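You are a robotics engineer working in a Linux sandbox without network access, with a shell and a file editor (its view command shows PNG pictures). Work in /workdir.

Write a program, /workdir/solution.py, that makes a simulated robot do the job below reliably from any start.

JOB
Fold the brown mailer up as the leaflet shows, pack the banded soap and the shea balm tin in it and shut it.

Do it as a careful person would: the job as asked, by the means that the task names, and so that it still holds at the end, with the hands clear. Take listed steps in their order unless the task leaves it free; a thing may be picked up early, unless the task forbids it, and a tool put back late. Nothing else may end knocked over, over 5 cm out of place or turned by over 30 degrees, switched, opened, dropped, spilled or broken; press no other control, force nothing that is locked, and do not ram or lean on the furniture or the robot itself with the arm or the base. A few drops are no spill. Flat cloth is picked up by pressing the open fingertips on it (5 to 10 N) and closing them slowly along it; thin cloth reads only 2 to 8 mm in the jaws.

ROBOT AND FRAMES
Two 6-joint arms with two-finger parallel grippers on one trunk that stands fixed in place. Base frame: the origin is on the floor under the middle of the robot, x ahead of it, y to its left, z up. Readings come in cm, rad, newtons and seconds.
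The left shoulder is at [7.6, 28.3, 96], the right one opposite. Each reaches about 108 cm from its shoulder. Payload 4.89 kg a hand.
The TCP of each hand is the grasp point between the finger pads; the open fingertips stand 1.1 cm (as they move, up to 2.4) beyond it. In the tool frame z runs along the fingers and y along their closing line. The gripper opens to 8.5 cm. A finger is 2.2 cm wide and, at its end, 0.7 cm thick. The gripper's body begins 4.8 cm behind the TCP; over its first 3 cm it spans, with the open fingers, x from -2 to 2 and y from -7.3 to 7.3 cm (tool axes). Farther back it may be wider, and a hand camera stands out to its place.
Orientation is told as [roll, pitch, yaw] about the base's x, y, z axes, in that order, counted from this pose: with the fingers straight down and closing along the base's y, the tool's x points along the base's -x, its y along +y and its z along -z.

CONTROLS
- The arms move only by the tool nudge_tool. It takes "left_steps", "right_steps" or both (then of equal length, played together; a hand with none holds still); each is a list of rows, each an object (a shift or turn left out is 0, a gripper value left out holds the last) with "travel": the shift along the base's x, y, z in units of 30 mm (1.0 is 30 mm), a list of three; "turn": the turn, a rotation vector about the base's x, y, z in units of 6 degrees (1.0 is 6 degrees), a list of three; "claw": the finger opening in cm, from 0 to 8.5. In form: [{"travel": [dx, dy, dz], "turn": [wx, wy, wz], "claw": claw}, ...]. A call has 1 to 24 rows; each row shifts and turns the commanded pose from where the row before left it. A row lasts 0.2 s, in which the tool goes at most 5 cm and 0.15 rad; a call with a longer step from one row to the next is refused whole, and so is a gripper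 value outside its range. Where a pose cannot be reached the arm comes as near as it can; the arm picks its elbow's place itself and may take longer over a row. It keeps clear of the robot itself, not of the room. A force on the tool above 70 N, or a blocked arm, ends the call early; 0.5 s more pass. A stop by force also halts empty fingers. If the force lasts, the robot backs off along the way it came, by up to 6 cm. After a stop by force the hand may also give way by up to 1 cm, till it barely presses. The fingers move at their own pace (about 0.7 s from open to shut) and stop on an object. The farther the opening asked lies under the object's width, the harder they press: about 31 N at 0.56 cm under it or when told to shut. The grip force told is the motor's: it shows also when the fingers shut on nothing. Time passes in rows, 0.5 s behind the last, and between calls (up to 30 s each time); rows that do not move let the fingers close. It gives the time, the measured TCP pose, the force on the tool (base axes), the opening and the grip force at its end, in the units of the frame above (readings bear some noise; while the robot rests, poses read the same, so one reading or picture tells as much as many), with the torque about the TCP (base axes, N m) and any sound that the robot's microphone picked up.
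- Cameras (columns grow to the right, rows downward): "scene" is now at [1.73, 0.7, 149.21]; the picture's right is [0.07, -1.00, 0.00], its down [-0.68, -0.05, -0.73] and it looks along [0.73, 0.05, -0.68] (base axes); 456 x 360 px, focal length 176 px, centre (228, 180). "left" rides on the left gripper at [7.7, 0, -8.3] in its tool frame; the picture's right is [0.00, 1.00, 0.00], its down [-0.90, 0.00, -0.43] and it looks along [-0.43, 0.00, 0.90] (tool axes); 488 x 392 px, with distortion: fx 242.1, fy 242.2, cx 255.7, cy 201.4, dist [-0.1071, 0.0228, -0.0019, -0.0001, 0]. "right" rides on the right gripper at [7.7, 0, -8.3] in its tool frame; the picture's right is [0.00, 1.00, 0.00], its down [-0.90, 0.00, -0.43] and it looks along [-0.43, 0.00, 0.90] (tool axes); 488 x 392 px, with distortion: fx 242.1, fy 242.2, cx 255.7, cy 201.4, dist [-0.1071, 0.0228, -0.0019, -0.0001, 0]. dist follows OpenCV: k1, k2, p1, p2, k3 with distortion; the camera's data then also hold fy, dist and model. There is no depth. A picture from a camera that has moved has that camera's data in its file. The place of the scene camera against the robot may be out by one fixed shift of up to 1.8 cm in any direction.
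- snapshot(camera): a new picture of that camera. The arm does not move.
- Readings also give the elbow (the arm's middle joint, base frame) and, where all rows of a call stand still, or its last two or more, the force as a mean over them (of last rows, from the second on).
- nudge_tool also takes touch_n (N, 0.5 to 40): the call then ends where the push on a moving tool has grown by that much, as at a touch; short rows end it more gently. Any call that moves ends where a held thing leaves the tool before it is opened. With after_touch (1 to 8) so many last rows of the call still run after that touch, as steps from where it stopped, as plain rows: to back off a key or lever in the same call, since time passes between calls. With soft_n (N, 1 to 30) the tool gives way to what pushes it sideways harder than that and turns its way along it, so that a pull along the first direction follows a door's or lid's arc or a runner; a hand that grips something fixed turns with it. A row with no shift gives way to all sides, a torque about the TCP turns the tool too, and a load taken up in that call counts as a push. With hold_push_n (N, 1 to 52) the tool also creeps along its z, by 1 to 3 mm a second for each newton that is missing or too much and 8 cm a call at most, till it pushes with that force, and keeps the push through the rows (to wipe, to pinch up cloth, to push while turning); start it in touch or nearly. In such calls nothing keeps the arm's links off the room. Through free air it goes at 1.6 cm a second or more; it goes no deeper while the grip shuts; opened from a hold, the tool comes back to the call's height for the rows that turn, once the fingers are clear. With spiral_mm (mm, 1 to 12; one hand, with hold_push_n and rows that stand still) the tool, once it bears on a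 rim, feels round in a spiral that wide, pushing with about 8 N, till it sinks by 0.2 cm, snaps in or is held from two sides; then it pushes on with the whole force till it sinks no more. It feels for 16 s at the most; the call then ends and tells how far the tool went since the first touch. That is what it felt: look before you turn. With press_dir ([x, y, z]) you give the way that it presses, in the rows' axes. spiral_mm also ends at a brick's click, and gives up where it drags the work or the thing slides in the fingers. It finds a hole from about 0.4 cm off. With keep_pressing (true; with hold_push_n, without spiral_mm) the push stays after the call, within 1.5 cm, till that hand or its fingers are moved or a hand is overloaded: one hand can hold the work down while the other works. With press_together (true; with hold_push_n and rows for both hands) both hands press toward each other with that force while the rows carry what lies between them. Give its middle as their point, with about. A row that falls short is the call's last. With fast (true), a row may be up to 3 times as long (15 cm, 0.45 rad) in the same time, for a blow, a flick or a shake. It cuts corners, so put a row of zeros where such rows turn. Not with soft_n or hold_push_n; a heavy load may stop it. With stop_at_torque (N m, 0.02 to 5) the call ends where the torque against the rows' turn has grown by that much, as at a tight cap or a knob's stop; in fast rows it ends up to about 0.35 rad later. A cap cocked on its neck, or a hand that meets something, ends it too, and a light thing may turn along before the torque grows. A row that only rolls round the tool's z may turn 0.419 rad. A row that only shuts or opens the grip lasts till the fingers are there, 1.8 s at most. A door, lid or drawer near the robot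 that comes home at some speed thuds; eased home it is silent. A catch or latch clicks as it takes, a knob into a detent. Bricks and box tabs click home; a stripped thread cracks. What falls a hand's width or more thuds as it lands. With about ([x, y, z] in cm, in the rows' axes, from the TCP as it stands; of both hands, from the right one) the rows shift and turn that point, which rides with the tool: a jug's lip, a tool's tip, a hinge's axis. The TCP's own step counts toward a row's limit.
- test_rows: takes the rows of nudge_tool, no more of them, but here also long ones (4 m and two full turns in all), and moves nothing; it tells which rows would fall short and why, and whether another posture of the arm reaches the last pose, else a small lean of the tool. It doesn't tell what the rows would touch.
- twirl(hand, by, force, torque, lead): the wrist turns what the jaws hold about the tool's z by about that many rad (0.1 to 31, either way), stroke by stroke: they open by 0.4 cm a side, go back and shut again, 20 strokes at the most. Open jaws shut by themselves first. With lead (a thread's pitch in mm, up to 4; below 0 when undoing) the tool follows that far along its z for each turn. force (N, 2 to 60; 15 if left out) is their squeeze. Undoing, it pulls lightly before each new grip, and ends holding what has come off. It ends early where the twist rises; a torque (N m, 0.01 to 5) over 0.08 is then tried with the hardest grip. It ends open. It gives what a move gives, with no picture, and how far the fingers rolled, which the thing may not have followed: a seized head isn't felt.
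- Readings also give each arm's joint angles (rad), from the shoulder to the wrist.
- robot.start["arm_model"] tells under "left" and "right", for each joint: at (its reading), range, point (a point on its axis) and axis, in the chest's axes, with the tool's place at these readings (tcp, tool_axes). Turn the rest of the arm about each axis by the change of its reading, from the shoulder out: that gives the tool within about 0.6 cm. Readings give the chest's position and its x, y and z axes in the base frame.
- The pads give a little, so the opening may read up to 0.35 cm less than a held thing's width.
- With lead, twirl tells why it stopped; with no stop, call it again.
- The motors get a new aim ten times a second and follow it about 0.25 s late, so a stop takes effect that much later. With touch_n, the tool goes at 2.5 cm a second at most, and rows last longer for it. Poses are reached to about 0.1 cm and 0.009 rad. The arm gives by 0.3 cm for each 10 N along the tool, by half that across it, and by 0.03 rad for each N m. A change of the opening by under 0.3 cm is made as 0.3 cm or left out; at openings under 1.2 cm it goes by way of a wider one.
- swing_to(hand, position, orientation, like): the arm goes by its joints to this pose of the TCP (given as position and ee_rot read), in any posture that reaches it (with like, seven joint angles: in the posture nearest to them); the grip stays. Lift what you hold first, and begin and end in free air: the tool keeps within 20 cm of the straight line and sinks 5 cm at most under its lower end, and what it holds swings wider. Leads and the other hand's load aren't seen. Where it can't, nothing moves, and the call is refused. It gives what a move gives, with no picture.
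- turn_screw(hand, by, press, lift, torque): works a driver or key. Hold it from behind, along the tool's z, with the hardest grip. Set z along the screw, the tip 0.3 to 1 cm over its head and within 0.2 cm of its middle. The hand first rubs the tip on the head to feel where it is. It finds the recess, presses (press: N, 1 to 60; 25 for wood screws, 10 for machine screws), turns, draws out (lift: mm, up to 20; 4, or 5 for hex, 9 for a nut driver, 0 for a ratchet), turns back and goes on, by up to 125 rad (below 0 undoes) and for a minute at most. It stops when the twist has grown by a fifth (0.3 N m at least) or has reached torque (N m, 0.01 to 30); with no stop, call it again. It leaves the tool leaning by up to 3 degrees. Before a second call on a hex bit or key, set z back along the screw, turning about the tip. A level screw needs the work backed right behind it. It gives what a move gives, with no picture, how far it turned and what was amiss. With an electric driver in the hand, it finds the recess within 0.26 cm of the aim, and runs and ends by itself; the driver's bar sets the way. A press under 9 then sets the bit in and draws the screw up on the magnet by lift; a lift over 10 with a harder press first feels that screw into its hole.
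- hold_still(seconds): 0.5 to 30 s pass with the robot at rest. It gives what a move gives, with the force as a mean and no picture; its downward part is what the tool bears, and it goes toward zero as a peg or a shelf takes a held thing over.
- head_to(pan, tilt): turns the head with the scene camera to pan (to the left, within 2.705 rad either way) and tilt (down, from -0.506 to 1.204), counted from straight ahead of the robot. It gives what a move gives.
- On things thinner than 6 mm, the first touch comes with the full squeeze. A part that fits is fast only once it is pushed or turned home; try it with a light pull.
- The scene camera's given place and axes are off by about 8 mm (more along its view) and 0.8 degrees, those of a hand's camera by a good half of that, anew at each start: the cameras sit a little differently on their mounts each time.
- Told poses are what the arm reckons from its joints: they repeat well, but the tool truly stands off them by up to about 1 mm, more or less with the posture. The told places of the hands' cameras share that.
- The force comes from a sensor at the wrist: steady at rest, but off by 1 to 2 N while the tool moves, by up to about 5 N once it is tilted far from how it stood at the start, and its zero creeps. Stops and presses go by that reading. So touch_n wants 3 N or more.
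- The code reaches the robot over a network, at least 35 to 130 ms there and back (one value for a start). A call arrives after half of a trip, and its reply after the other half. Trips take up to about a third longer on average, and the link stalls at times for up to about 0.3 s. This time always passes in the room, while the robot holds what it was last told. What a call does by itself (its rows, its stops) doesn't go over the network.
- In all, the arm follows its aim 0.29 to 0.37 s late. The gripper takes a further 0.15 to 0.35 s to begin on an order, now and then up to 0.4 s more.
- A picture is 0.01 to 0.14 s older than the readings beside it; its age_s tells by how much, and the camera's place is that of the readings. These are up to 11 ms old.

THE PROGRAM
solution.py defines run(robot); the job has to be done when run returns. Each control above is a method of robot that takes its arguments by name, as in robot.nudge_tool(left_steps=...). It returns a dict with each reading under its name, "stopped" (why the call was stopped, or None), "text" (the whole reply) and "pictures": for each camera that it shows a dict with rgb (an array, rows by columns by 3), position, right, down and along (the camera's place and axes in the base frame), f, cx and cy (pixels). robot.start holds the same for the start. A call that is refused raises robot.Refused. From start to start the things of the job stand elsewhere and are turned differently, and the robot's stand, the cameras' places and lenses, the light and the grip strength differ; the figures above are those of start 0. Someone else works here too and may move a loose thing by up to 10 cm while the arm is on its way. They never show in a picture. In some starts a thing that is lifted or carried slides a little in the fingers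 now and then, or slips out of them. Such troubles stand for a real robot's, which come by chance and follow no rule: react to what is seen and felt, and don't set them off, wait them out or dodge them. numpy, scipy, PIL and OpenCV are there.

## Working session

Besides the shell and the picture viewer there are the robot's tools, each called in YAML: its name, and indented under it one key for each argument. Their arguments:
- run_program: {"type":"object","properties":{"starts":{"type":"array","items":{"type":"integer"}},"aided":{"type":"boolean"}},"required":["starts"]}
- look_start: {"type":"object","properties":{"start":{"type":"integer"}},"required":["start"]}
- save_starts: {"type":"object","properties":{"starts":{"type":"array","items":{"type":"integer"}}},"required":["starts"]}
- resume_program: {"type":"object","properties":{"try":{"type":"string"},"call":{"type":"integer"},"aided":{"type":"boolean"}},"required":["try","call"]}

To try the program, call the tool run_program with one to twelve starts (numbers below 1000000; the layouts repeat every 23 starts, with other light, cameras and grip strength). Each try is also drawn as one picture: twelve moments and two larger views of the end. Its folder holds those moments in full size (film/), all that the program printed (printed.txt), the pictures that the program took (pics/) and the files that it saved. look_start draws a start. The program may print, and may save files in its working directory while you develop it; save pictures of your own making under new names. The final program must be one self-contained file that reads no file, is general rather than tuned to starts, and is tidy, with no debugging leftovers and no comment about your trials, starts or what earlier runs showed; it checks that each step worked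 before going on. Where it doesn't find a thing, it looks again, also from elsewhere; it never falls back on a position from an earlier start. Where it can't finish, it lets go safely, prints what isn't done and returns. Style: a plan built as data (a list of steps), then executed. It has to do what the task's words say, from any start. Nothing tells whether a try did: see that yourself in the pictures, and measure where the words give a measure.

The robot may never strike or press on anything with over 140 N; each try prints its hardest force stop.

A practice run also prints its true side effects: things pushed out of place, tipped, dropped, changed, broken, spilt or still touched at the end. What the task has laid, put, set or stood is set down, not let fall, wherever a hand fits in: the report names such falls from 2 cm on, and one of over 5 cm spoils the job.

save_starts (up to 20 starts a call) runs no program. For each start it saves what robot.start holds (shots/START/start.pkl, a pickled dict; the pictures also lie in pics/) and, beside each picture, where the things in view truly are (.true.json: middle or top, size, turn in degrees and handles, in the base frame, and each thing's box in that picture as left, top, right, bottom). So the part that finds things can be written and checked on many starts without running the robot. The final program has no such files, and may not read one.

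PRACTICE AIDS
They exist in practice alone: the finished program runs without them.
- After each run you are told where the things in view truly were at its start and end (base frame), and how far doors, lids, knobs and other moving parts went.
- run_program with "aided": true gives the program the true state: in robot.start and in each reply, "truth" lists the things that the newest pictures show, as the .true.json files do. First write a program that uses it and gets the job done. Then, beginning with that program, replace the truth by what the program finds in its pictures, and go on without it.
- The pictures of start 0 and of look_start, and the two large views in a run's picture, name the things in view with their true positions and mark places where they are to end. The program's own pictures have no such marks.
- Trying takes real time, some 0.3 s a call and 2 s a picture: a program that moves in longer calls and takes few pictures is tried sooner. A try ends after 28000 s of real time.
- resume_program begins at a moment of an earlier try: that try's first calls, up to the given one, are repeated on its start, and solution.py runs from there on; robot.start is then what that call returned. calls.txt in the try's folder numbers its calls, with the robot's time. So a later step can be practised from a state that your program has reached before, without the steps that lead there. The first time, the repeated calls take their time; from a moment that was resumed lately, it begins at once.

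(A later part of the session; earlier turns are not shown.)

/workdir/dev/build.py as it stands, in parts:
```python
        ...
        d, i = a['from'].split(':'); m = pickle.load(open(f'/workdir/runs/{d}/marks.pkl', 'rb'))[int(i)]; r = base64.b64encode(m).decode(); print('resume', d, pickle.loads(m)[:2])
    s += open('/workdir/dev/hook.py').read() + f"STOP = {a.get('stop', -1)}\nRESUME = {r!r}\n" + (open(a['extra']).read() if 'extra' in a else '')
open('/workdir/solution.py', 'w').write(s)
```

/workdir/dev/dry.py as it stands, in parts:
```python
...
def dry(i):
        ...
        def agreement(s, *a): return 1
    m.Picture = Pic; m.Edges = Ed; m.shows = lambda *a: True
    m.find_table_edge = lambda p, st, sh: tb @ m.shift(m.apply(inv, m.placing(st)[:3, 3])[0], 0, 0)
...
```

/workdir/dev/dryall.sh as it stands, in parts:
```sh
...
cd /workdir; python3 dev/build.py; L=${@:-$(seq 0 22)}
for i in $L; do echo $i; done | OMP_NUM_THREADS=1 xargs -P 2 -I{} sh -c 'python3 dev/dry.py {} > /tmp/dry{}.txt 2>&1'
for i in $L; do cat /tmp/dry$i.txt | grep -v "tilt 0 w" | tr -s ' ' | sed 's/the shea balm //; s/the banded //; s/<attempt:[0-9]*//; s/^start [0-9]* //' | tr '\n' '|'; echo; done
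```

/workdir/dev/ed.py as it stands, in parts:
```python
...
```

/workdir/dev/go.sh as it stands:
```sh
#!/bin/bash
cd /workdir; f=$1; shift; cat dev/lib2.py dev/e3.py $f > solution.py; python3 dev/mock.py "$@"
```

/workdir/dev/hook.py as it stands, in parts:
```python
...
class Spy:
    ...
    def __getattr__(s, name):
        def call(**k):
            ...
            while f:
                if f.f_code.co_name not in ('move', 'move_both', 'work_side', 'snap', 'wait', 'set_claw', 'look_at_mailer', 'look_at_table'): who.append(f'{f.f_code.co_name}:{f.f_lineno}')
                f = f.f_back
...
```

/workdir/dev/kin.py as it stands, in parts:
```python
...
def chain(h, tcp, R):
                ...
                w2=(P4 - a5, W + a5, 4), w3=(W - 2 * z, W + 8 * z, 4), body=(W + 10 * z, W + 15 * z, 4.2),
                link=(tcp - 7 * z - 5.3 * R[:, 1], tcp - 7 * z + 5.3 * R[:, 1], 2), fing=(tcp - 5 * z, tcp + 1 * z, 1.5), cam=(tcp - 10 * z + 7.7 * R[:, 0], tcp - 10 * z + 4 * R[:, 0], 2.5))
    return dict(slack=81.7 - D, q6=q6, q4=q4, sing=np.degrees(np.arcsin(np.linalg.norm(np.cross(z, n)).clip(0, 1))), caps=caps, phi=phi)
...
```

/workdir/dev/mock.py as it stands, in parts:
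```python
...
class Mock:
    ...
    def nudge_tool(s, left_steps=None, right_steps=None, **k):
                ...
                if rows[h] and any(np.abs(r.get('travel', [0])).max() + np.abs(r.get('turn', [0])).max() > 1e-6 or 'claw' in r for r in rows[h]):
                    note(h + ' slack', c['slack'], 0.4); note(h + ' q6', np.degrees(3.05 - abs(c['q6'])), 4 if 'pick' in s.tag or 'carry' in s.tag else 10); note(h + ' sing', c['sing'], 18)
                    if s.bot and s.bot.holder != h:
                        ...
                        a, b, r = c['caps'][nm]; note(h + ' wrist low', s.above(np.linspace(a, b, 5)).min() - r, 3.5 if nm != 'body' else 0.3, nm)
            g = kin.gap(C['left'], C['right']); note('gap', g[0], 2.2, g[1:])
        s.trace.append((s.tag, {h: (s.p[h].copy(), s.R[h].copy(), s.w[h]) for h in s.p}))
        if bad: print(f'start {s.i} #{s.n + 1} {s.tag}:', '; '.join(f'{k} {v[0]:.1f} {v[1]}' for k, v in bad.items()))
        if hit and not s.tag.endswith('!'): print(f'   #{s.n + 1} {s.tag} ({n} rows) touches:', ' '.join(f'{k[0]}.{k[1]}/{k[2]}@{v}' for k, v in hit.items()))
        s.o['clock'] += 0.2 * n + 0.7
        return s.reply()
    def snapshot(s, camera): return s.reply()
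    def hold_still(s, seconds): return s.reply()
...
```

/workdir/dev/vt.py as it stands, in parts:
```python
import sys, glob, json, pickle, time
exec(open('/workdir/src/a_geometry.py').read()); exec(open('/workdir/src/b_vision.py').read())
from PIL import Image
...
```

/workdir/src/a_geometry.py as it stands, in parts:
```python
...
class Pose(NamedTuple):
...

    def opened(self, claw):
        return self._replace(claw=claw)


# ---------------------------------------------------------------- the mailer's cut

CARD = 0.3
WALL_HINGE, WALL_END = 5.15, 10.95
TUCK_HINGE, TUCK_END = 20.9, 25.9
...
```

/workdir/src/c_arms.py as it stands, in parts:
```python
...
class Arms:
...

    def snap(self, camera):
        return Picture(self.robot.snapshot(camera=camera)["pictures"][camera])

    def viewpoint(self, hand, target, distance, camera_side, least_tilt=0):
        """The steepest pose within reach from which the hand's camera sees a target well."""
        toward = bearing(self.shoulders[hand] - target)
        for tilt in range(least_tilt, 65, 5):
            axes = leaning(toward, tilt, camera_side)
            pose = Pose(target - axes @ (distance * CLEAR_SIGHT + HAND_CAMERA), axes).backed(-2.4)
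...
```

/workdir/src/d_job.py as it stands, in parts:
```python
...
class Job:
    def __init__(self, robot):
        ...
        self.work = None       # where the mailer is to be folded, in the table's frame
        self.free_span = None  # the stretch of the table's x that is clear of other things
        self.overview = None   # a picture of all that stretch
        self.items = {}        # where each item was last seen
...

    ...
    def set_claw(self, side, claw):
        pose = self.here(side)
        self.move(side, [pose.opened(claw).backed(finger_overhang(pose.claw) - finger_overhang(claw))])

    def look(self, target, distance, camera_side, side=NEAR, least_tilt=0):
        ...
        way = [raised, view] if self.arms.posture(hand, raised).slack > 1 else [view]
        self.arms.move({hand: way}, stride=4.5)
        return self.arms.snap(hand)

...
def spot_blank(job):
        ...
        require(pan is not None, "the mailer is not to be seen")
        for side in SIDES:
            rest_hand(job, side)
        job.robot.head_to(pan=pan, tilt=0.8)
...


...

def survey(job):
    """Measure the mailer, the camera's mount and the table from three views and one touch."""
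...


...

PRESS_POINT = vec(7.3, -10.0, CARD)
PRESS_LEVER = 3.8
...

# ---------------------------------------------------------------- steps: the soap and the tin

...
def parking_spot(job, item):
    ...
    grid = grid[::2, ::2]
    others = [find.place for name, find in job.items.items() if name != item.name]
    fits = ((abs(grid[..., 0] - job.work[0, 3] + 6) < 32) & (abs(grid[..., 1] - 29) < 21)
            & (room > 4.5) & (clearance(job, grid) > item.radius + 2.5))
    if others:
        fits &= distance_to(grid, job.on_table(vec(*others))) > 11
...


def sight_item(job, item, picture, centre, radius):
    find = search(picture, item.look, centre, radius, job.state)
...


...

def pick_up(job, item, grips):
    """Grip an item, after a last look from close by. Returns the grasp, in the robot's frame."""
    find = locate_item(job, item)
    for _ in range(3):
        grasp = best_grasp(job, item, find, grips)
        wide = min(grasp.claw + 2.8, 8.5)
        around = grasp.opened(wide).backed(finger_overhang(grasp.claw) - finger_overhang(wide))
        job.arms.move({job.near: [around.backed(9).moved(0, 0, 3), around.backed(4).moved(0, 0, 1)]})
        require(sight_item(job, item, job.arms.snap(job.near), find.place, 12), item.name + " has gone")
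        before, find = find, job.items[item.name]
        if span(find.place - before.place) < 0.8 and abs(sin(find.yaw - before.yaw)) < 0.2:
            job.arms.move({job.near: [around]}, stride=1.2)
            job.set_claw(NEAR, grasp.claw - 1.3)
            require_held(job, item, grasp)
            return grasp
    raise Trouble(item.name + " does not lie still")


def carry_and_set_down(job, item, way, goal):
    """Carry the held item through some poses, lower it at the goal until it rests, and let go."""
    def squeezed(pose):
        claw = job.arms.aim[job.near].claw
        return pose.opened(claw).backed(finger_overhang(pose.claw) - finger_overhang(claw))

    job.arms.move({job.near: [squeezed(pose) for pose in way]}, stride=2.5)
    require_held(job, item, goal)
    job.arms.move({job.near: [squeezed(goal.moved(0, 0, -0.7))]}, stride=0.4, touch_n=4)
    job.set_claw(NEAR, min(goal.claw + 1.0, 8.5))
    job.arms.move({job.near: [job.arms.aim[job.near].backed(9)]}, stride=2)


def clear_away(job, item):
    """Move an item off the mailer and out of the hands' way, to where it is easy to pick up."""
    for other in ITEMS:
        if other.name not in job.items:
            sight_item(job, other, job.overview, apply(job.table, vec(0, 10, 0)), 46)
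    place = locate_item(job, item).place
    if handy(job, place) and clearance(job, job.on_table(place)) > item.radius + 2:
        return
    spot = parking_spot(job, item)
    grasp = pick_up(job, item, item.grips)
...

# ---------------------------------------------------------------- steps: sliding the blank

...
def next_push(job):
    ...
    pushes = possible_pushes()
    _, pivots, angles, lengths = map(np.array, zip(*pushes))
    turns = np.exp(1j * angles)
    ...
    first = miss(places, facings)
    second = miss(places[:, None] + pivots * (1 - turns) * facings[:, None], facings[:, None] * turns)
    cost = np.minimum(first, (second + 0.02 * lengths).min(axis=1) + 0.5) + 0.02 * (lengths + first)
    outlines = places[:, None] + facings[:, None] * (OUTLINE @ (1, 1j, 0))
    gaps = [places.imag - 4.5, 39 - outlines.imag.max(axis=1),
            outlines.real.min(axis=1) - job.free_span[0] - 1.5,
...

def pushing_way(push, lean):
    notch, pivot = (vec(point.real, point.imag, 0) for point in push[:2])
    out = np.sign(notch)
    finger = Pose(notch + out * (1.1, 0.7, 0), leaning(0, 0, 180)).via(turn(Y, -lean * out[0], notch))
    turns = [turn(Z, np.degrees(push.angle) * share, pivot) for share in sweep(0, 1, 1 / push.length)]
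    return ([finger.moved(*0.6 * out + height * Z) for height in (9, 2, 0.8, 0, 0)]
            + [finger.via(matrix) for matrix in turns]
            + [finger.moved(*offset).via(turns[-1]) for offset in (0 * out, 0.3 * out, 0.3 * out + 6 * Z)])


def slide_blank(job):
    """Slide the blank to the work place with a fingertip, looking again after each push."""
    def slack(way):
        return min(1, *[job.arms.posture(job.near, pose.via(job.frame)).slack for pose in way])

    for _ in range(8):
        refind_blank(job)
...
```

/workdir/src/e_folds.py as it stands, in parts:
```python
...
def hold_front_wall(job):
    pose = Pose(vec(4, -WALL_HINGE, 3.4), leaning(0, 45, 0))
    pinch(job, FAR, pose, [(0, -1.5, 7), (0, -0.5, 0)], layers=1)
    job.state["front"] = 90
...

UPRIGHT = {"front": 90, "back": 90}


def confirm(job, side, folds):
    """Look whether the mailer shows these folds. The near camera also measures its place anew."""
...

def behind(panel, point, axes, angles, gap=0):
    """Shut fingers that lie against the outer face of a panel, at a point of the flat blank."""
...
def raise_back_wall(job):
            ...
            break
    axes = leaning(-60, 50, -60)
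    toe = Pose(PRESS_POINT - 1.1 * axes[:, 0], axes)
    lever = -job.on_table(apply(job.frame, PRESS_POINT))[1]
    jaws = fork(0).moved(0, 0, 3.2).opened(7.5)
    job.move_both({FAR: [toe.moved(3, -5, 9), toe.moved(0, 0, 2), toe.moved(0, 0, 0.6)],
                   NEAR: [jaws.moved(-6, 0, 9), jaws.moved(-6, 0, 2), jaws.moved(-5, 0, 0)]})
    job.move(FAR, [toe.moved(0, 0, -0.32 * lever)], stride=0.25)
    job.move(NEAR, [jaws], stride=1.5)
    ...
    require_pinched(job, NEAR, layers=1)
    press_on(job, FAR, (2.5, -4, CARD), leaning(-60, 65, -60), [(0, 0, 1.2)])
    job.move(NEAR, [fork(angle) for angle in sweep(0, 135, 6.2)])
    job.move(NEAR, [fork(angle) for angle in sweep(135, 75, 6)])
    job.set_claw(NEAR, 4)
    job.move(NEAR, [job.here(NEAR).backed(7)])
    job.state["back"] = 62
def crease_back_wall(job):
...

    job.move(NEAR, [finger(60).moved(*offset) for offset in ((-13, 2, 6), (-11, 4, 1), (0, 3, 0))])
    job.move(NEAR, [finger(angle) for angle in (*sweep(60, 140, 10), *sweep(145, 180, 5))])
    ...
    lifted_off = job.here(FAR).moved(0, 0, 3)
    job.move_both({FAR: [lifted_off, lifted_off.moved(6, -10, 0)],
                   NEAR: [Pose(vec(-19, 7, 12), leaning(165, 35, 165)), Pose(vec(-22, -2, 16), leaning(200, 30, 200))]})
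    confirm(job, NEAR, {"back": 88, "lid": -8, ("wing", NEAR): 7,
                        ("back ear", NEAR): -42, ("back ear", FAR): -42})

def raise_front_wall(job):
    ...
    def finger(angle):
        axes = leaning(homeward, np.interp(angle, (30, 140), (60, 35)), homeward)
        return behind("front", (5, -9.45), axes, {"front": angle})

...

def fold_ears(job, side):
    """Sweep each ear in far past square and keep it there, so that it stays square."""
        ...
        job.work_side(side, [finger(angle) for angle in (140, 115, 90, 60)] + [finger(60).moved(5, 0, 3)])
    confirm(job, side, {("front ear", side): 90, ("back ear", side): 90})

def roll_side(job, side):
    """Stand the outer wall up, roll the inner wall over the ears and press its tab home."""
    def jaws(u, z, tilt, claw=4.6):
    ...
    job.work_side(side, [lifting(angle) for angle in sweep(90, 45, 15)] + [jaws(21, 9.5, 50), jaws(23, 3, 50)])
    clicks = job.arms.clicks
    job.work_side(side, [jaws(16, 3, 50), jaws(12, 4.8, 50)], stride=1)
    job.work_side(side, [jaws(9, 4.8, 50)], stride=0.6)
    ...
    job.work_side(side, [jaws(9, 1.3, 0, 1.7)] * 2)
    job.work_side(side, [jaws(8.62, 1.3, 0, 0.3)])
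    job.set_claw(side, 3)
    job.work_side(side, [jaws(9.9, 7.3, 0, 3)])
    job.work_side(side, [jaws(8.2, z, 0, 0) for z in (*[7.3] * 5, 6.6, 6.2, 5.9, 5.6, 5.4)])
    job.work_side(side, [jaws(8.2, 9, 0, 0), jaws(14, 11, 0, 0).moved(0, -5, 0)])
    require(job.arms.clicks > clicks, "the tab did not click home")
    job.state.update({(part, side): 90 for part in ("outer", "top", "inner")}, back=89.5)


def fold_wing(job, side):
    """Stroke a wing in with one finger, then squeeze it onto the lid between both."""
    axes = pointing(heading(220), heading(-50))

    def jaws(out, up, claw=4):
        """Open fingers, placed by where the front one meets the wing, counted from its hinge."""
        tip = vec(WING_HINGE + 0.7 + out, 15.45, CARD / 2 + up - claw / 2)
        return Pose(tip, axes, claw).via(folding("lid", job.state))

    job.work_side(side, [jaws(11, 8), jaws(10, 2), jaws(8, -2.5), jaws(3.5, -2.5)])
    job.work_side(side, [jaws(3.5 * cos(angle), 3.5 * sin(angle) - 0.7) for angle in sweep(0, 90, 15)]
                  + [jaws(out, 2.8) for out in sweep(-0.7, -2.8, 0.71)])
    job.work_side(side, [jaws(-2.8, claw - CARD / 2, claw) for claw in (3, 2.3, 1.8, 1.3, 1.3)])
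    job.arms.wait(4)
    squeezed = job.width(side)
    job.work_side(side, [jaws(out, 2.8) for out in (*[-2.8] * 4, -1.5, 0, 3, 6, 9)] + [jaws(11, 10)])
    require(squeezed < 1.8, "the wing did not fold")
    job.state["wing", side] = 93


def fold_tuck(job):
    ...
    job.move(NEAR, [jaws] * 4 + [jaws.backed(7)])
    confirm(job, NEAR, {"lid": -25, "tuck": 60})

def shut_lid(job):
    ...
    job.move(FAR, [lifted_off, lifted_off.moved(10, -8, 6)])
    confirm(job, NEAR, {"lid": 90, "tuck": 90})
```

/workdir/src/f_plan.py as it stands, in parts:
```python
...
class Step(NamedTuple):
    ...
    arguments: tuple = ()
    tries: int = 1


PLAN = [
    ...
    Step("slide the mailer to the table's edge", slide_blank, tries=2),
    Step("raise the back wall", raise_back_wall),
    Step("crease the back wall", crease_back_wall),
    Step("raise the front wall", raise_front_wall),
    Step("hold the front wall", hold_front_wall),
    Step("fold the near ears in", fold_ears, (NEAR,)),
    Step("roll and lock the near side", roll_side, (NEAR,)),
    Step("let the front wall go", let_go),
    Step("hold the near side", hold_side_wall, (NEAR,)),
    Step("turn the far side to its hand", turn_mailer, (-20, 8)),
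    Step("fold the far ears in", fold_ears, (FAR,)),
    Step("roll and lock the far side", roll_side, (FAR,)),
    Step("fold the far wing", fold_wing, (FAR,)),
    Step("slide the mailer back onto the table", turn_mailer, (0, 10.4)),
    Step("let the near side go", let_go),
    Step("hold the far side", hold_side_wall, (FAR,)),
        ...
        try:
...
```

```bash
cd /workdir && python3 - <<'E'
exec(open('dev/ed.py').read())
sub('src/c_arms.py',
(("    def snap(self, camera):","    def viewpoint"),'''    def snap(self, camera):
        """Take a picture. A hand that does so hangs free, so its reading renews its aim."""
        self.take(self.robot.snapshot(camera=camera))
        if camera in HANDS:
            self.aim[camera] = self.measured(camera, self.aim[camera].claw)
        return Picture(self.reply["pictures"][camera])

'''))
sub('src/d_job.py',
("        self.free_span = None  # the stretch of the table's x that is clear of other things\n","        self.free_span = None  # the stretch of the table's x between its end and other things\n"),
("        self.arms.move({hand: way}, stride=4.5)\n        return self.arms.snap","        self.arms.move({hand: way + [view]}, stride=4.5)\n        return self.arms.snap"),
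(("PRESS_POINT = ","# ---------------------------------------------------------------- steps: the soap"),'''WORK_YAWS, WORK_DEPTHS = (-30, 25), (8.5, 5.0)


def choose_work_place(job):
    """A place that suits both arms and lets the front wall jut out over the table's edge."""
    def between(marks):
        return max(marks[marks < -15], default=xs[0]), min(marks[marks > 15], default=xs[-1])

    xs = sweep(-50, 50, 0.5)
    strips = apply(job.table, level_mesh(xs, sweep(3, 35, 0.5)).swapaxes(0, 1))
    brightness = job.overview.at(strips, job.state)[..., 2]
    left, right = between(xs[((brightness < -0.85) & (brightness > 1.9 * DARK)).mean(axis=1) > 0.5])
    first, last = between(xs[-np.sign(xs) * brightening(job.overview, strips, job.state) > 0.6])
    job.free_span = max(left, first), min(right, last)
    shoulders = job.on_table(vec(*[job.arms.shoulders[job.hands[side]] for side in SIDES]))

    def place_at(x):
        ways = shoulders - (x, 7, 0)
        yaw = np.clip(bearing(ways[1]) + 62, *WORK_YAWS)
        elbow_room = min(x - left, right - x) - 34 * cos(min(yaw, 0))
        cost = span(ways).max() + 0.15 * abs(x) - 5 * min(elbow_room, x - first - 20, last - x - 20, 0)
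        return cost, shift(x, np.interp(yaw, WORK_YAWS, WORK_DEPTHS), 0) @ turn(Z, yaw)

    job.work = min(map(place_at, sweep(-20, 20, 1)), key=lambda option: option[0])[1]


'''),
('''    fits = ((abs(grid[..., 0] - job.work[0, 3] + 6) < 32) & (abs(grid[..., 1] - 29) < 21)
            & (room > 4.5) & (clearance(job, grid) > item.radius + 2.5))
''','''    fits = ((grid[..., 0] > job.free_span[0] + 6) & (grid[..., 0] < job.free_span[1] - 6)
            & (abs(grid[..., 1] - 29) < 21) & (room > 4.5) & (clearance(job, grid) > item.radius + 2.5))
'''),
(("def pick_up(","# ---------------------------------------------------------------- steps: sliding"),'''def pick_up(job, item, grips):
    """Grip an item and see that it sits well in the fingers. Returns the grasp."""
    find = locate_item(job, item)
    grasp = best_grasp(job, item, find, grips)
    around = grasp.gaping(min(grasp.claw + 2.8, 8.5))
    job.arms.move({job.near: [around.backed(9).moved(0, 0, 3), around.backed(3).moved(0, 0, 1)]})
    job.arms.move({job.near: [around]}, stride=0.5, touch_n=8)
    require(job.arms.aim[job.near].tip[2] < around.tip[2] + 0.5, "the fingers came down on something")
    job.set_claw(NEAR, grasp.claw - 1.3)
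    require_held(job, item, grasp)
    require(sight_item(job, item, job.arms.snap(job.near), find.place, 5)
            and span(job.items[item.name].place - find.place) < 0.7, item.name + " is gripped askew")
    return grasp


def carry(job, item, way):
    """Carry the held item along a way and set it down at its end, or else back at its start."""
    claw = job.arms.aim[job.near].claw
    for route in (way, way[::-1]):
        _, *stages, goal = [pose.gaping(claw) for pose in route]
        job.arms.move({job.near: stages}, stride=2.5)
        require_held(job, item, way[0])
        touched = job.arms.move({job.near: [goal, goal.moved(0, 0, -0.7)]}, stride=0.45, touch_n=4)
        if touched and job.arms.aim[job.near].tip[2] < goal.tip[2] + 1.8:
            break
    job.set_claw(NEAR, min(way[0].claw + 1.0, 8.5))
    job.arms.move({job.near: [job.arms.aim[job.near].backed(9)]}, stride=2)
    require(route is way, item.name + " found no rest where it was to go")


def clear_away(job, item):
    """Move an item off the mailer and out of the hands' way, to where it is easy to pick up."""
    for other in ITEMS:
        if other.name not in job.items:
            sight_item(job, other, job.overview, apply(job.table, vec(0, 10, 0)), 46)
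    place = locate_item(job, item).place
    if handy(job, place) and clearance(job, job.on_table(place)) > item.radius + 2:
        return
    spot = parking_spot(job, item)
    grasp = pick_up(job, item, item.grips)
    find = job.items[item.name]
    roll = job.arms.posture(job.near, grasp).roll
    goal = min((grasp.via(shift(*spot - find.place) @ turn(Z, angle, find.place))
                for angle in range(-120, 121, 10)),
               key=lambda pose: strain(job, pose) + abs(job.arms.posture(job.near, pose).roll - roll) / 100)
    outward = -max(job.on_table(spot)[1] - 30, 0) * job.table[:3, 1]
    carry(job, item, [grasp, grasp.backed(1).moved(0, 0, 2.2), goal.moved(*outward + 3 * Z),
                      goal.moved(0, 0, 3), goal])
    job.items[item.name] = find._replace(place=spot)
    require(sight_item(job, item, job.arms.snap(job.near), spot, 3), item.name + " is not where it was put")


def lies_inside(job, item):
    """Look into the open mailer for an item."""
    picture = refind_mailer(job, camera_side=270)
    find = search(picture, item.look, apply(job.frame, CARD * Z), 8, job.state)
    u, v, _ = apply(np.linalg.inv(job.frame), find.place)
    return find.score > 0.3 and abs(u) < 6 and abs(v) < 3.5


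def pack(job, item):
    """Set an item down in its half of the mailer. The hand leans so that it clears the side wall."""
    if lies_inside(job, item):
        return
    grasp = pick_up(job, item, [grip for grip in item.grips if grip[1] <= 5])
    side = np.sign(apply(np.linalg.inv(job.frame), grasp.tip)[0])
    upright = Pose(vec(20 * side, 0, 3.5), leaning(0, 0, 270), grasp.claw)
    goal = Pose(vec(3.3 * item.side, 0.2, 1.2), leaning(0, -12 * item.side, 270), grasp.claw)
    over = goal.backed(7.5)
    way = [upright, upright.moved(-3 * side, -2, 5), over.moved(0, -2, 0), over, goal.backed(6), goal]
    carry(job, item, [grasp, grasp.moved(0, 0, 3)] + [pose.via(job.frame) for pose in way])
    job.move(NEAR, [job.here(NEAR).moved(0, -3, 3)])
    require(lies_inside(job, item), item.name + " is not in the mailer")


'''),
("    _, pivots, angles, lengths = map","    notches, pivots, angles, lengths = map"),
("    gaps = [places.imag - 4.5, 39","    gaps = [places.imag - 3.5, 3 * ((place + facing * notches).imag - 2), 39"),
(("def pushing_way(","def slide_blank"),'''def pushing_way(push, lean):
    """The fingers push with their narrow side and bear on the table, so as not to ride up."""
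    notch, pivot = (vec(point.real, point.imag, 0) for point in push[:2])
    out = np.sign(notch)
    lengthwise = abs(notch - pivot)[0] > abs(notch - pivot)[1]
    half_size, camera_side = ((0.95, 1.1, 0), 270) if lengthwise else ((1.1, 0.95, 0), 180)
    finger = Pose(notch + out * half_size, leaning(0, 0, camera_side))
    heel = finger.tip - out * (0.7 if lengthwise else 1.1)
    finger = finger.via(turn(Y, -lean * out[0], heel)).moved(0, 0, -0.17)
    turns = [turn(Z, np.degrees(push.angle) * share, pivot) for share in sweep(0, 1, 1 / push.length)]
    return ([finger.moved(*0.6 * out + height * Z) for height in (9, 2, 0.8, 0, 0)]
            + [finger.via(matrix) for matrix in turns]
            + [finger.moved(*offset).via(turns[-1]) for offset in (0 * out, 0.3 * out, 0.3 * out + 6 * Z)])


'''),
('''        pose = self.here(side)
        self.move(side, [pose.opened(claw).backed(finger_overhang(pose.claw) - finger_overhang(claw))])
''','''        self.move(side, [self.here(side).gaping(claw)])
'''),
("def survey(job):",'''def refind_mailer(job, camera_side=215, least_tilt=0):
    """Measure anew where the partly folded mailer stands."""
    for distance in (38, 46):
        picture = job.look_at_mailer((0, 2, 5), distance, camera_side, least_tilt=least_tilt)
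        job.state = fit_finely([picture], fit_roughly(picture, job.state, PLACE), PLACE)
        if Edges(picture, job.state, 3).agreement(job.state) > 0.5:
            return picture
    raise Trouble("the mailer does not look as it should")


def survey(job):'''))
sub('src/a_geometry.py',
('''    def opened(self, claw):
        return self._replace(claw=claw)
''','''    def opened(self, claw):
        """Another opening, with the tips kept in place."""
        return self._replace(claw=claw)

    def gaping(self, claw):
        """Another opening, with the TCP kept in place."""
        return self.opened(claw).backed(finger_overhang(self.claw) - finger_overhang(claw))
'''))
sub('src/e_folds.py',
("[(0, -1.5, 7), (0, -0.5, 0)], layers=1)","[(0, -2.2, 7), (0, -1.8, 2.2), (0, -0.5, 0)], layers=1)"),
(("def confirm(","def behind"),'''def confirm(job, side, folds, leeway, round_by=55, least_tilt=20):
    """See that folds stand at these angles. The near camera also measures the mailer's place anew."""
    picture = job.look_at_mailer((3 * side, 1, 6), 38, 270 + round_by * side, side=side, least_tilt=least_tilt)
    state = {key: value for key, value in job.state.items() if side == NEAR or key not in MOUNT}
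    state = fit_finely([picture], fit_roughly(picture, {**state, **folds}, PLACE), PLACE)
    require(Edges(picture, state, 3).agreement(state) > 0.4
            and all(abs(seen_angle(picture, state, fold) - folds[fold]) <= leeway for fold in folds),
            "the fold does not stand as it should")
    job.state.update(state if side == NEAR else folds)


def jutting(job, u):
    """A place along the front wall, at u or less, that lies well beyond the table's edge."""
    return np.interp(bearing(job.work[:, 0]), WORK_YAWS, (u, 2.5))


'''),
(("    axes = leaning(-60, 50, -60)","    jaws = fork(0)"),'''    point, axes = vec(jutting(job, 7.3), -10, CARD), leaning(-60, 50, -60)
    toe = Pose(point - 1.1 * axes[:, 0], axes)
    lever, wing_lever = job.on_table(apply(job.frame, vec(point, (-11, 16.3, 0))))[:, 1]
'''),
("toe.moved(3, -5, 9), toe","toe.moved(3, 0, 9), toe"),
("toe.moved(0, 0, -0.32 * lever)","toe.moved(0, 0, 4.5 * lever / wing_lever - 0.3)"),
('''    job.move(NEAR, [fork(angle) for angle in sweep(135, 75, 6)])
''','''    job.move(NEAR, [fork(angle) for angle in sweep(135, 75, 6)])
    require_pinched(job, NEAR, layers=1)
'''),
('''    press_on(job, FAR, (2.5, -4, CARD), leaning(-60, 65, -60), [(0, 0, 1.2)])
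''','''    press_on(job, FAR, *BASE_HOLD, [(0, 0, 1.2)])
'''),
('''UPRIGHT = {"front": 90, "back": 90}
''','''UPRIGHT = {"front": 90, "back": 90}
BASE_HOLD = (2.5, -4, CARD), leaning(-60, 65, -60)
'''),
('''    job.move(NEAR, [finger(60).moved(*offset)''','''    if job.push(FAR) < 10:
        press_on(job, FAR, *BASE_HOLD, [(2, -4, 3), (0, 0, 2)])
    job.move(NEAR, [finger(60).moved(*offset)'''),
("lifted_off.moved(6, -10, 0)]","lifted_off.moved(7, -8, 3)]"),
('''{"back": 88, "lid": -8, ("wing", NEAR): 7,
                        ("back ear", NEAR): -42, ("back ear", FAR): -42})''','''{"back": 96}, leeway=9)'''),
('''    confirm(job, NEAR, {"back": 96}''','''    job.state.update({"lid": -8, ("wing", NEAR): 8, ("back ear", NEAR): -44, ("back ear", FAR): -44})
    confirm(job, NEAR, {"back": 96}'''),
(("        axes = leaning(homeward","def fold_ears"),'''        axes = leaning(-70, np.interp(angle, (30, 140), (60, 35)), -70)
        return behind("front", (jutting(job, 5), -9.45), axes, {"front": angle})

    press_on(job, NEAR, (jutting(job, 5) - 5.5, 2.4, CARD), leaning(210, 32, 250), [(-10, -4, 12), (0, 0, 9)])
    job.move(FAR, [finger(0).moved(*offset) for offset in ((1, -3.8, 4), (1, -3.6, -1.2), (0, 0, -1.2))])
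    job.move(FAR, [finger(angle) for angle in (*sweep(0, 150, 10), *[150] * 6)])
    job.move(FAR, [finger(angle) for angle in sweep(145, 55, 15)] + [finger(55).moved(5, -4, 7)])
    lifted_off = job.here(NEAR).moved(0, 0, 9)
    job.move(NEAR, [lifted_off, lifted_off.moved(-8, -5, 4)])
    confirm(job, NEAR, {"front": 72, "back": 93}, leeway=18)


'''),
('''    confirm(job, side, {("front ear", side): 90, ("back ear", side): 90})''','''    confirm(job, side, {("front ear", side): 90, ("back ear", side): 90, "back": 88}, leeway=30, round_by=85)'''),
("    clicks = job.arms.clicks\n",""),
(("    job.work_side(side, [jaws(8.62, 1.3, 0, 0.3)])","def fold_wing"),'''    job.work_side(side, [jaws(8.62, 1.3, 0, 0.3)])
    require_pinched(job, side, layers=3)
    job.set_claw(side, 3)
    job.work_side(side, [jaws(9.9, 7.3, 0, 3)])


def lock_side(job, side):
    """Press on the rolled wall, harder if need be, until its tab clicks into the base."""
    def finger(z):
        return Pose(vec(8.2, 0, z), leaning(0, 0, 270))

    locked = sum(("inner", other) in job.state for other in SIDES)
    job.work_side(side, [finger(7.3)] * 5)
    for depth in (5.4, 5.0, 4.7):
        job.work_side(side, [finger(z) for z in (*sweep(6.6, depth, 0.3), depth, depth, 7.3)])
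        if job.arms.clicks > locked:
            break
    job.work_side(side, [finger(9), finger(11).moved(6, -5, 0)])
    require(job.arms.clicks > locked, "the tab did not click home")
    job.state.update({(part, side): 90 for part in ("outer", "top", "inner")}, back=89.5)


'''),
('"""Stand the outer wall up, roll the inner wall over the ears and press its tab home."""','"""Stand the outer wall up and roll the inner wall over the ears."""'),
('''    squeezed = job.width(side)
''',''),
('''    require(squeezed < 1.8, "the wing did not fold")
    job.state["wing", side] = 93
''','''    confirm(job, side, {("wing", side): 93}, leeway=25, round_by=35)
'''),
('{"lid": -25, "tuck": 60})','{"lid": -25, "tuck": 60}, leeway=20)'),
('{"lid": 90, "tuck": 90})','{"lid": 90, "tuck": 90}, leeway=4, round_by=75, least_tilt=40)'))
sub('src/f_plan.py',
('raise_back_wall),','raise_back_wall, tries=3, regain=slide_blank),'),
('crease_back_wall),','crease_back_wall, tries=2),'),
('raise_front_wall),','raise_front_wall, tries=2),'),
('hold_front_wall),','hold_front_wall, tries=3, regain=refind_mailer),'),
('fold_ears, (NEAR,)),','fold_ears, (NEAR,), tries=2),'),('fold_ears, (FAR,)),','fold_ears, (FAR,), tries=2),'),
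('fold_wing, (NEAR,)),','fold_wing, (NEAR,), tries=2),'),('fold_wing, (FAR,)),','fold_wing, (FAR,), tries=2),'),
('hold_side_wall, (NEAR,)),','hold_side_wall, (NEAR,), tries=3, regain=refind_mailer),'),('hold_side_wall, (FAR,)),','hold_side_wall, (FAR,), tries=3, regain=refind_mailer),'),
('    Step("roll and lock the near side", roll_side, (NEAR,)),\n','    Step("roll the near side", roll_side, (NEAR,)),\n    Step("lock the near side", lock_side, (NEAR,)),\n'),
('    Step("roll and lock the far side", roll_side, (FAR,)),\n','    Step("roll the far side", roll_side, (FAR,)),\n    Step("lock the far side", lock_side, (FAR,)),\n'),
("    tries: int = 1\n","    tries: int = 1\n    regain: Callable = None\n"),
('''    for _ in range(step.tries):
        try:
''','''    for count in range(step.tries):
        try:
            if count and step.regain:
                step.regain(job)
'''),
("            for side in SIDES:\n                if side != job.holder","            for side in sorted(SIDES, key=job.push):\n                if side != job.holder"))
sub('dev/dry.py',
("m.shows = lambda *a: True","m.seen_angle = lambda p, st, f: st[f]\n    m.brightening = lambda p, g, st: (lambda u: -np.sign(u - 40) * (r.job.state['handedness']) * ((abs(u - 76) < .6) | (abs(u - 10.5) < .6)))(m.apply(inv, g)[:, 0, 0])"))
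sub('dev/mock.py',
("    def snapshot(s, camera): return s.reply()","    def snapshot(s, camera): return s.reply()  #"),
("            g = kin.gap(C['left'], C['right']); note('gap', g[0], 2.2, g[1:])","""            g = kin.gap(C['left'], C['right']); note('gap', g[0], 2.2, g[1:])
            for h in C:
                for nm, (a, b, r) in C[h]['caps'].items():
                    if nm in ('fore', 'w1', 'w2', 'w3', 'cam'): P = np.linspace(a - 1.5 * kin.unit(b - a), b, 5); note(h + ' plate', np.linalg.norm(np.maximum(P[:, ::2] - (15, 80), 0), axis=1).min() - r, 2, nm)"""))
sub('dev/kin.py',("tcp - 10 * z + 4 * R[:, 0], 2.5))","tcp - 10 * z + 4 * R[:, 0], 2.5), camhead=(tcp - 10 * z + 8.7 * R[:, 0], tcp - 10.1 * z + 8.7 * R[:, 0], 3.2))"))
E
dev/dryall.sh
```

```text
Traceback (most recent call last):| File "/workdir/dev/dry.py", line 51, in <module>| for i in sys.argv[1:]: dry(int(i))| ~~~^^^^^^^^| File "/workdir/dev/dry.py", line 36, in dry| carry = m.carry_and_set_down| ^^^^^^^^^^^^^^^^^^^^|AttributeError: module 'sol' has no attribute 'carry_and_set_down'|
Traceback (most recent call last):| File "/workdir/dev/dry.py", line 51, in <module>| for i in sys.argv[1:]: dry(int(i))| ~~~^^^^^^^^| File "/workdir/dev/dry.py", line 36, in dry| carry = m.carry_and_set_down| ^^^^^^^^^^^^^^^^^^^^|AttributeError: module 'sol' has no attribute 'carry_and_set_down'|
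Traceback (most recent call last):| File "/workdir/dev/dry.py", line 51, in <module>| for i in sys.argv[1:]: dry(int(i))| ~~~^^^^^^^^| File "/workdir/dev/dry.py", line 36, in dry| carry = m.carry_and_set_down| ^^^^^^^^^^^^^^^^^^^^|AttributeError: module 'sol' has no attribute 'carry_and_set_down'|
Traceback (most recent call last):| File "/workdir/dev/dry.py", line 51, in <module>| for i in sys.argv[1:]: dry(int(i))| ~~~^^^^^^^^| File "/workdir/dev/dry.py", line 36, in dry| carry = m.carry_and_set_down| ^^^^^^^^^^^^^^^^^^^^|AttributeError: module 'sol' has no attribute 'carry_and_set_down'|
Traceback (most recent call last):| File "/workdir/dev/dry.py", line 51, in <module>| for i in sys.argv[1:]: dry(int(i))| ~~~^^^^^^^^| File "/workdir/dev/dry.py", line 36, in dry| carry = m.carry_and_set_down| ^^^^^^^^^^^^^^^^^^^^|AttributeError: module 'sol' has no attribute 'carry_and_set_down'|
Traceback (most recent call last):| File "/workdir/dev/dry.py", line 51, in <module>| for i in sys.argv[1:]: dry(int(i))| ~~~^^^^^^^^| File "/workdir/dev/dry.py", line 36, in dry| carry = m.carry_and_set_down| ^^^^^^^^^^^^^^^^^^^^|AttributeError: module 'sol' has no attribute 'carry_and_set_down'|
Traceback (most recent call last):| File "/workdir/dev/dry.py", line 51, in <module>| for i in sys.argv[1:]: dry(int(i))| ~~~^^^^^^^^| File "/workdir/dev/dry.py", line 36, in dry| carry = m.carry_and_set_down| ^^^^^^^^^^^^^^^^^^^^|AttributeError: module 'sol' has no attribute 'carry_and_set_down'|
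Traceback (most recent call last):| File "/workdir/dev/dry.py", line 51, in <module>| for i in sys.argv[1:]: dry(int(i))| ~~~^^^^^^^^| File "/workdir/dev/dry.py", line 36, in dry| carry = m.carry_and_set_down| ^^^^^^^^^^^^^^^^^^^^|AttributeError: module 'sol' has no attribute 'carry_and_set_down'|
Traceback (most recent call last):| File "/workdir/dev/dry.py", line 51, in <module>| for i in sys.argv[1:]: dry(int(i))| ~~~^^^^^^^^| File "/workdir/dev/dry.py", line 36, in dry| carry = m.carry_and_set_down| ^^^^^^^^^^^^^^^^^^^^|AttributeError: module 'sol' has no attribute 'carry_and_set_down'|
Traceback (most recent call last):| File "/workdir/dev/dry.py", line 51, in <module>| for i in sys.argv[1:]: dry(int(i))| ~~~^^^^^^^^| File "/workdir/dev/dry.py", line 36, in dry| carry = m.carry_and_set_down| ^^^^^^^^^^^^^^^^^^^^|AttributeError: module 'sol' has no attribute 'carry_and_set_down'|
Traceback (most recent call last):| File "/workdir/dev/dry.py", line 51, in <module>| for i in sys.argv[1:]: dry(int(i))| ~~~^^^^^^^^| File "/workdir/dev/dry.py", line 36, in dry| carry = m.carry_and_set_down| ^^^^^^^^^^^^^^^^^^^^|AttributeError: module 'sol' has no attribute 'carry_and_set_down'|
Traceback (most recent call last):| File "/workdir/dev/dry.py", line 51, in <module>| for i in sys.argv[1:]: dry(int(i))| ~~~^^^^^^^^| File "/workdir/dev/dry.py", line 36, in dry| carry = m.carry_and_set_down| ^^^^^^^^^^^^^^^^^^^^|AttributeError: module 'sol' has no attribute 'carry_and_set_down'|
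Traceback (most recent call last):| File "/workdir/dev/dry.py", line 51, in <module>| for i in sys.argv[1:]: dry(int(i))| ~~~^^^^^^^^| File "/workdir/dev/dry.py", line 36, in dry| carry = m.carry_and_set_down| ^^^^^^^^^^^^^^^^^^^^|AttributeError: module 'sol' has no attribute 'carry_and_set_down'|
Traceback (most recent call last):| File "/workdir/dev/dry.py", line 51, in <module>| for i in sys.argv[1:]: dry(int(i))| ~~~^^^^^^^^| File "/workdir/dev/dry.py", line 36, in dry| carry = m.carry_and_set_down| ^^^^^^^^^^^^^^^^^^^^|AttributeError: module 'sol' has no attribute 'carry_and_set_down'|
Traceback (most recent call last):| File "/workdir/dev/dry.py", line 51, in <module>| for i in sys.argv[1:]: dry(int(i))| ~~~^^^^^^^^| File "/workdir/dev/dry.py", line 36, in dry| carry = m.carry_and_set_down| ^^^^^^^^^^^^^^^^^^^^|AttributeError: module 'sol' has no attribute 'carry_and_set_down'|
Traceback (most recent call last):| File "/workdir/dev/dry.py", line 51, in <module>| for i in sys.argv[1:]: dry(int(i))| ~~~^^^^^^^^| File "/workdir/dev/dry.py", line 36, in dry| carry = m.carry_and_set_down| ^^^^^^^^^^^^^^^^^^^^|AttributeError: module 'sol' has no attribute 'carry_and_set_down'|
Traceback (most recent call last):| File "/workdir/dev/dry.py", line 51, in <module>| for i in sys.argv[1:]: dry(int(i))| ~~~^^^^^^^^| File "/workdir/dev/dry.py", line 36, in dry| carry = m.carry_and_set_down| ^^^^^^^^^^^^^^^^^^^^|AttributeError: module 'sol' has no attribute 'carry_and_set_down'|
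Traceback (most recent call last):| File "/workdir/dev/dry.py", line 51, in <module>| for i in sys.argv[1:]: dry(int(i))| ~~~^^^^^^^^| File "/workdir/dev/dry.py", line 36, in dry| carry = m.carry_and_set_down| ^^^^^^^^^^^^^^^^^^^^|AttributeError: module 'sol' has no attribute 'carry_and_set_down'|
Traceback (most recent call last):| File "/workdir/dev/dry.py", line 51, in <module>| for i in sys.argv[1:]: dry(int(i))| ~~~^^^^^^^^| File "/workdir/dev/dry.py", line 36, in dry| carry = m.carry_and_set_down| ^^^^^^^^^^^^^^^^^^^^|AttributeError: module 'sol' has no attribute 'carry_and_set_down'|
Traceback (most recent call last):| File "/workdir/dev/dry.py", line 51, in <module>| for i in sys.argv[1:]: dry(int(i))| ~~~^^^^^^^^| File "/workdir/dev/dry.py", line 36, in dry| carry = m.carry_and_set_down| ^^^^^^^^^^^^^^^^^^^^|AttributeError: module 'sol' has no attribute 'carry_and_set_down'|
Traceback (most recent call last):| File "/workdir/dev/dry.py", line 51, in <module>| for i in sys.argv[1:]: dry(int(i))| ~~~^^^^^^^^| File "/workdir/dev/dry.py", line 36, in dry| carry = m.carry_and_set_down| ^^^^^^^^^^^^^^^^^^^^|AttributeError: module 'sol' has no attribute 'carry_and_set_down'|
Traceback (most recent call last):| File "/workdir/dev/dry.py", line 51, in <module>| for i in sys.argv[1:]: dry(int(i))| ~~~^^^^^^^^| File "/workdir/dev/dry.py", line 36, in dry| carry = m.carry_and_set_down| ^^^^^^^^^^^^^^^^^^^^|AttributeError: module 'sol' has no attribute 'carry_and_set_down'|
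Traceback (most recent call last):| File "/workdir/dev/dry.py", line 51, in <module>| for i in sys.argv[1:]: dry(int(i))| ~~~^^^^^^^^| File "/workdir/dev/dry.py", line 36, in dry| carry = m.carry_and_set_down| ^^^^^^^^^^^^^^^^^^^^|AttributeError: module 'sol' has no attribute 'carry_and_set_down'|
```

```bash
cd /workdir && python3 - <<'E'
exec(open('dev/ed.py').read())
sub('dev/dry.py',
(("    carry = m.carry_and_set_down","    nxt = "),'''    carry = m.carry; mv = m.Arms.move; m.Arms.move = lambda s, *a, **k: mv(s, *a, **k) or 'touch_n' in k
    def cs(j, item, way):
        goal, a = way[-1], way[0]; t = true[id(item.look)]; Q = goal.axes @ a.axes.T; t['centre'] = goal.tcp + Q @ (t['centre'] - a.tcp); t['yaw'] += m.bearing(Q[:, 0])
        if V: print('   ', item.name, 'tilt %.0f' % np.degrees(np.arccos(min(1, -a.axes[2, 2]))), 'w', goal.claw, 'to', m.apply(inv, t['centre'])[:2].round(0))
        return carry(j, item, way)
    m.carry = cs
    def more(C, note):
        j = r.job
        if not j.state or j.table is None: return
        M = np.vstack([m.apply(j.frame @ m.folding(n, j.state), m.RIMS[n][0][::4]) for n in ('lid', 'tuck', 'back', ('wing', 1), ('wing', -1))])
        I = m.vec(T['banded soap']['centre'], T['shea balm tin']['centre'])
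        for h in C:
            for nm in ('fore', 'w1', 'w2', 'w3', 'camhead'):
                a, b, rad = C[h]['caps'][nm]; P = np.linspace(a, b, 6)
                if not any(w in r.tag for w in ('back_wall', 'tuck', 'shut')): note(h + ' mailer', np.linalg.norm(P[:, None] - M, axis=2).min() - rad, 1.0, nm)
            if not any(w in r.tag for w in ('pick', 'carry', 'shut')):
                P = r.p[h] + hand_points(r.w[h]) @ r.R[h].T; note(h + ' item', np.maximum(m.span(P[:, None] - I) - (4.1, 2.3), P[:, 2:] - 76).min(), 1.0)
    r.more = more
'''))
sub('dev/mock.py',("            g = kin.gap(C['left'], C['right']);","            s.more(C, note); g = kin.gap(C['left'], C['right']);"))
E
sed -i 's/cat \/tmp\/dry$i.txt |/tail -12 \/tmp\/dry$i.txt |/' dev/dryall.sh; V=1 dev/dryall.sh 8 12 21 4
```

```text
 tin tilt 25 w 4.6 to [18. 42.]|clear the soap away: there is no free spot on the table|clear the soap away: there is no free spot on the table|clear the soap away: there is no free spot on the table|clear the soap away: there is no free spot on the table|dry 8 left 42 calls 72 s shoulders [-38. -60.] [ 43. -81.]|
#54 <lambda>:36<raise_back_wall:1153: right item 0.5 |#55 <lambda>:36<press_on:1059: right item 0.5 ; left wrist low 0.7 w1|#56 <lambda>:36<press_on:1060: left wrist low -0.7 w1; right item 0.5 |#57 <lambda>:36<raise_back_wall:1156: right item 0.5 |#61 <lambda>:36<press_on:1059: left wrist low 0.7 w1|#62 <lambda>:36<press_on:1060: left wrist low -0.7 w1|#68 <lambda>:36<crease_back_wall:1177: left wrist low -0.2 w1|#73 <lambda>:36<raise_front_wall:1190: left plate -1.2 w2|#74 <lambda>:36<raise_front_wall:1191: left plate 1.6 w2|dry 12 right 222 calls 452 s shoulders [ 53. -71.] [-23. -36.]|
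#58 <lambda>:36<press_on:1060: left wrist low 3.1 w1|#64 <lambda>:36<press_on:1060: left wrist low 3.1 w1|#69 <lambda>:36<crease_back_wall:1177: left wrist low 3.4 w1|#74 <lambda>:36<raise_front_wall:1190: left plate -2.4 w2|#75 <lambda>:36<raise_front_wall:1191: left plate 0.4 w2|#76 <lambda>:36<raise_front_wall:1192: left plate 1.9 w2|#83 <lambda>:36<fold_ears:1206: right plate 1.4 fore|#187 <lambda>:36<carry:914: right mailer -0.0 camhead|#203 <lambda>:36<carry:914: right mailer -0.7 camhead|dry 21 right 224 calls 457 s shoulders [ 35. -63.] [-41. -27.]|
 push 0.7 [51.2 3.6] -11|slide the mailer to the table's edge: the mailer does not slide into place| push 0.7 [51.9 3.5] -10| push 0.7 [51.2 3.6] -11| push 0.7 [51.9 3.5] -10| push 0.7 [51.2 3.6] -11| push 0.7 [51.9 3.5] -10| push 0.7 [51.2 3.6] -11| push 0.7 [51.9 3.5] -10| push 0.7 [51.2 3.6] -11|slide the mailer to the table's edge: the mailer does not slide into place|dry 4 left 92 calls 218 s shoulders [-46. -64.] [ 36. -86.]|
```

```bash
cd /workdir && python3 - <<'E'
exec(open('dev/ed.py').read())
sub('dev/hook.py',("('move', 'move_both',","('<lambda>', 'move', 'move_both',"))
sub('dev/mock.py',("note(h + ' sing', c['sing'], 18)","note(h + ' sing', c['sing'], 18); note(h + ' fold', 81.7 - c['slack'], 24); note(h + ' axis', np.hypot(*(c['caps']['w3'][0] - (6, 42 if h == 'left' else -42, 0))[:2]), 22)"))
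sub('src/d_job.py',
(("    others = [find.place for name","def sight_item"),'''    gaps = [room - 4.5, clearance(job, grid) - item.radius - 2.5, 21 - abs(grid[..., 1] - 29),
            grid[..., 0] - job.free_span[0] - 5.5, job.free_span[1] - grid[..., 0] - 5.5]
    gaps += [span(grid - job.on_table(find.place)) - 11
             for name, find in job.items.items() if name != item.name]
    cramp = -np.minimum(gaps, 0).sum(axis=0)
    cost = span(grid - apply(job.work, vec(-30, 10, 0))) - 2 * np.minimum(room, 7) + 40 * cramp
    for spot in apply(job.table, grid[cramp < 2][np.argsort(cost[cramp < 2])]):
        if handy(job, spot):
            return spot
    raise Trouble("there is no free spot on the table")


'''),
(("        elbow_room = min(x - left","        return cost, shift(x"),'''        elbow_room = min(x - left, right - x) - 34 * cos(min(yaw, 0))
        cramp = -min(elbow_room, x - first - 20, last - x - 20, 0)
        cost = span(ways).max() + 0.15 * abs(x) + 5 * cramp + 2 * max(yaw - bearing(ways[0]) - 135, 0)
'''),
('''    second = miss(places[:, None] + pivots * (1 - turns) * facings[:, None], facings[:, None] * turns)
''','''    second = miss(places[:, None] + pivots * (1 - turns) * facings[:, None], facings[:, None] * turns)
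    second[(places[:, None] + facings[:, None] * notches).imag < 2] = np.inf
'''),
("3 * ((place + facing * notches).imag - 2)","10 * ((place + facing * notches).imag - 1.3)"))
sub('src/e_folds.py',
(("def jutting(","def behind"),'''def by_yaw(job, *values):
    """A value that depends on how the work place is turned against the table's edge."""
    return np.interp(bearing(job.work[:, 0]), WORK_YAWS, values)


def press_on_base(job, way_in):
    """The far hand lies low, so that the lid can swing over it."""
    homeward = by_yaw(job, -60, -70)
    press_on(job, FAR, (2.5, -4, CARD), leaning(homeward, 65, homeward), way_in)


'''),
("BASE_HOLD = (2.5, -4, CARD), leaning(-60, 65, -60)\n",""),
("press_on(job, FAR, *BASE_HOLD, [(0, 0, 1.2)])","press_on_base(job, [(0, 0, 1.2)])"),
("press_on(job, FAR, *BASE_HOLD, [(2, -4, 3), (0, 0, 2)])","press_on_base(job, [(2, -4, 3), (0, 0, 2)])"),
("jutting(job, 7.3)","by_yaw(job, 7.3, 2.5)"),
('''leaning(-70, np.interp(angle, (30, 140), (60, 35)), -70)
        return behind("front", (jutting(job, 5), -9.45)''','''leaning(homeward, np.interp(angle, (30, 140), (60, 35)), homeward)
        return behind("front", (u, -9.45)'''),
("    press_on(job, NEAR, (jutting(job, 5) - 5.5,","    u, homeward = by_yaw(job, 5, 2.5), by_yaw(job, -70, -57)\n    press_on(job, NEAR, (u - 5.5,"),
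("((1, -3.8, 4), (1, -3.6, -1.2), (0, 0, -1.2))","((2, -3.6, 4), (2, -3.5, -1.2), (0, 0, -1.2))"))
E
V=1 dev/dryall.sh 8 12 21 4
```

```text
 tin tilt 25 w 4.6 to [17. 32.]| soap tilt 20 w 6.6 to [19. 43.]| push 14 [33.9 5.5] -12| push 10 [41.9 10.6] -17| push 6.5 [39.3 8.2] -31| push None [39.3 8.2] -31|dry 8 left 225 calls 450 s shoulders [-38. -60.] [ 43. -81.]|
#129 roll_side:1233: right fold 21.6 |#153 turn_mailer:1099: right fold 21.7 |#154 let_go:1086: right fold 22.3 |#155 let_go:1087: right fold 22.3 |#156 let_go:1089: right fold 13.5 ; right axis 21.4 |#160 fold_wing:1273: right fold 15.0 |#216 shut_lid:1317: right fold 22.8 |#217 shut_lid:1318: right fold 23.7 |#222 look:682<confirm:1111: right fold 21.5 ; right axis 12.0 |dry 12 right 223 calls 454 s shoulders [ 53. -71.] [-23. -36.]|
#126 pinch:1066<hold_side_wall:1081: right fold 17.3 |#127 pinch:1067<hold_side_wall:1081: right fold 22.3 |#128 pinch:1069<hold_side_wall:1081: right fold 22.2 |#129 turn_mailer:1099: right fold 22.3 |#139 roll_side:1231: right fold 23.5 |#168 let_go:1089: right fold 15.6 |#172 fold_wing:1273: right fold 15.2 |#199 carry:914<cs:40: right mailer -0.7 camhead|#234 look:682<confirm:1111: right fold 20.4 ; right axis 15.8 |dry 21 right 235 calls 474 s shoulders [ 38. -64.] [-38. -29.]|
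 tin tilt 5 w 4.6 to [33. 32.]| soap tilt 10 w 5.0 to [22. 32.]| push 14 [41. 4.1] -13| push 14 [41.4 11.2] -41| push 8 [43.7 5.5] -25| push 10 [52.7 8.7] -30| push None [52.7 8.7] -30|dry 4 left 227 calls 454 s shoulders [-46. -64.] [ 36. -86.]|
```

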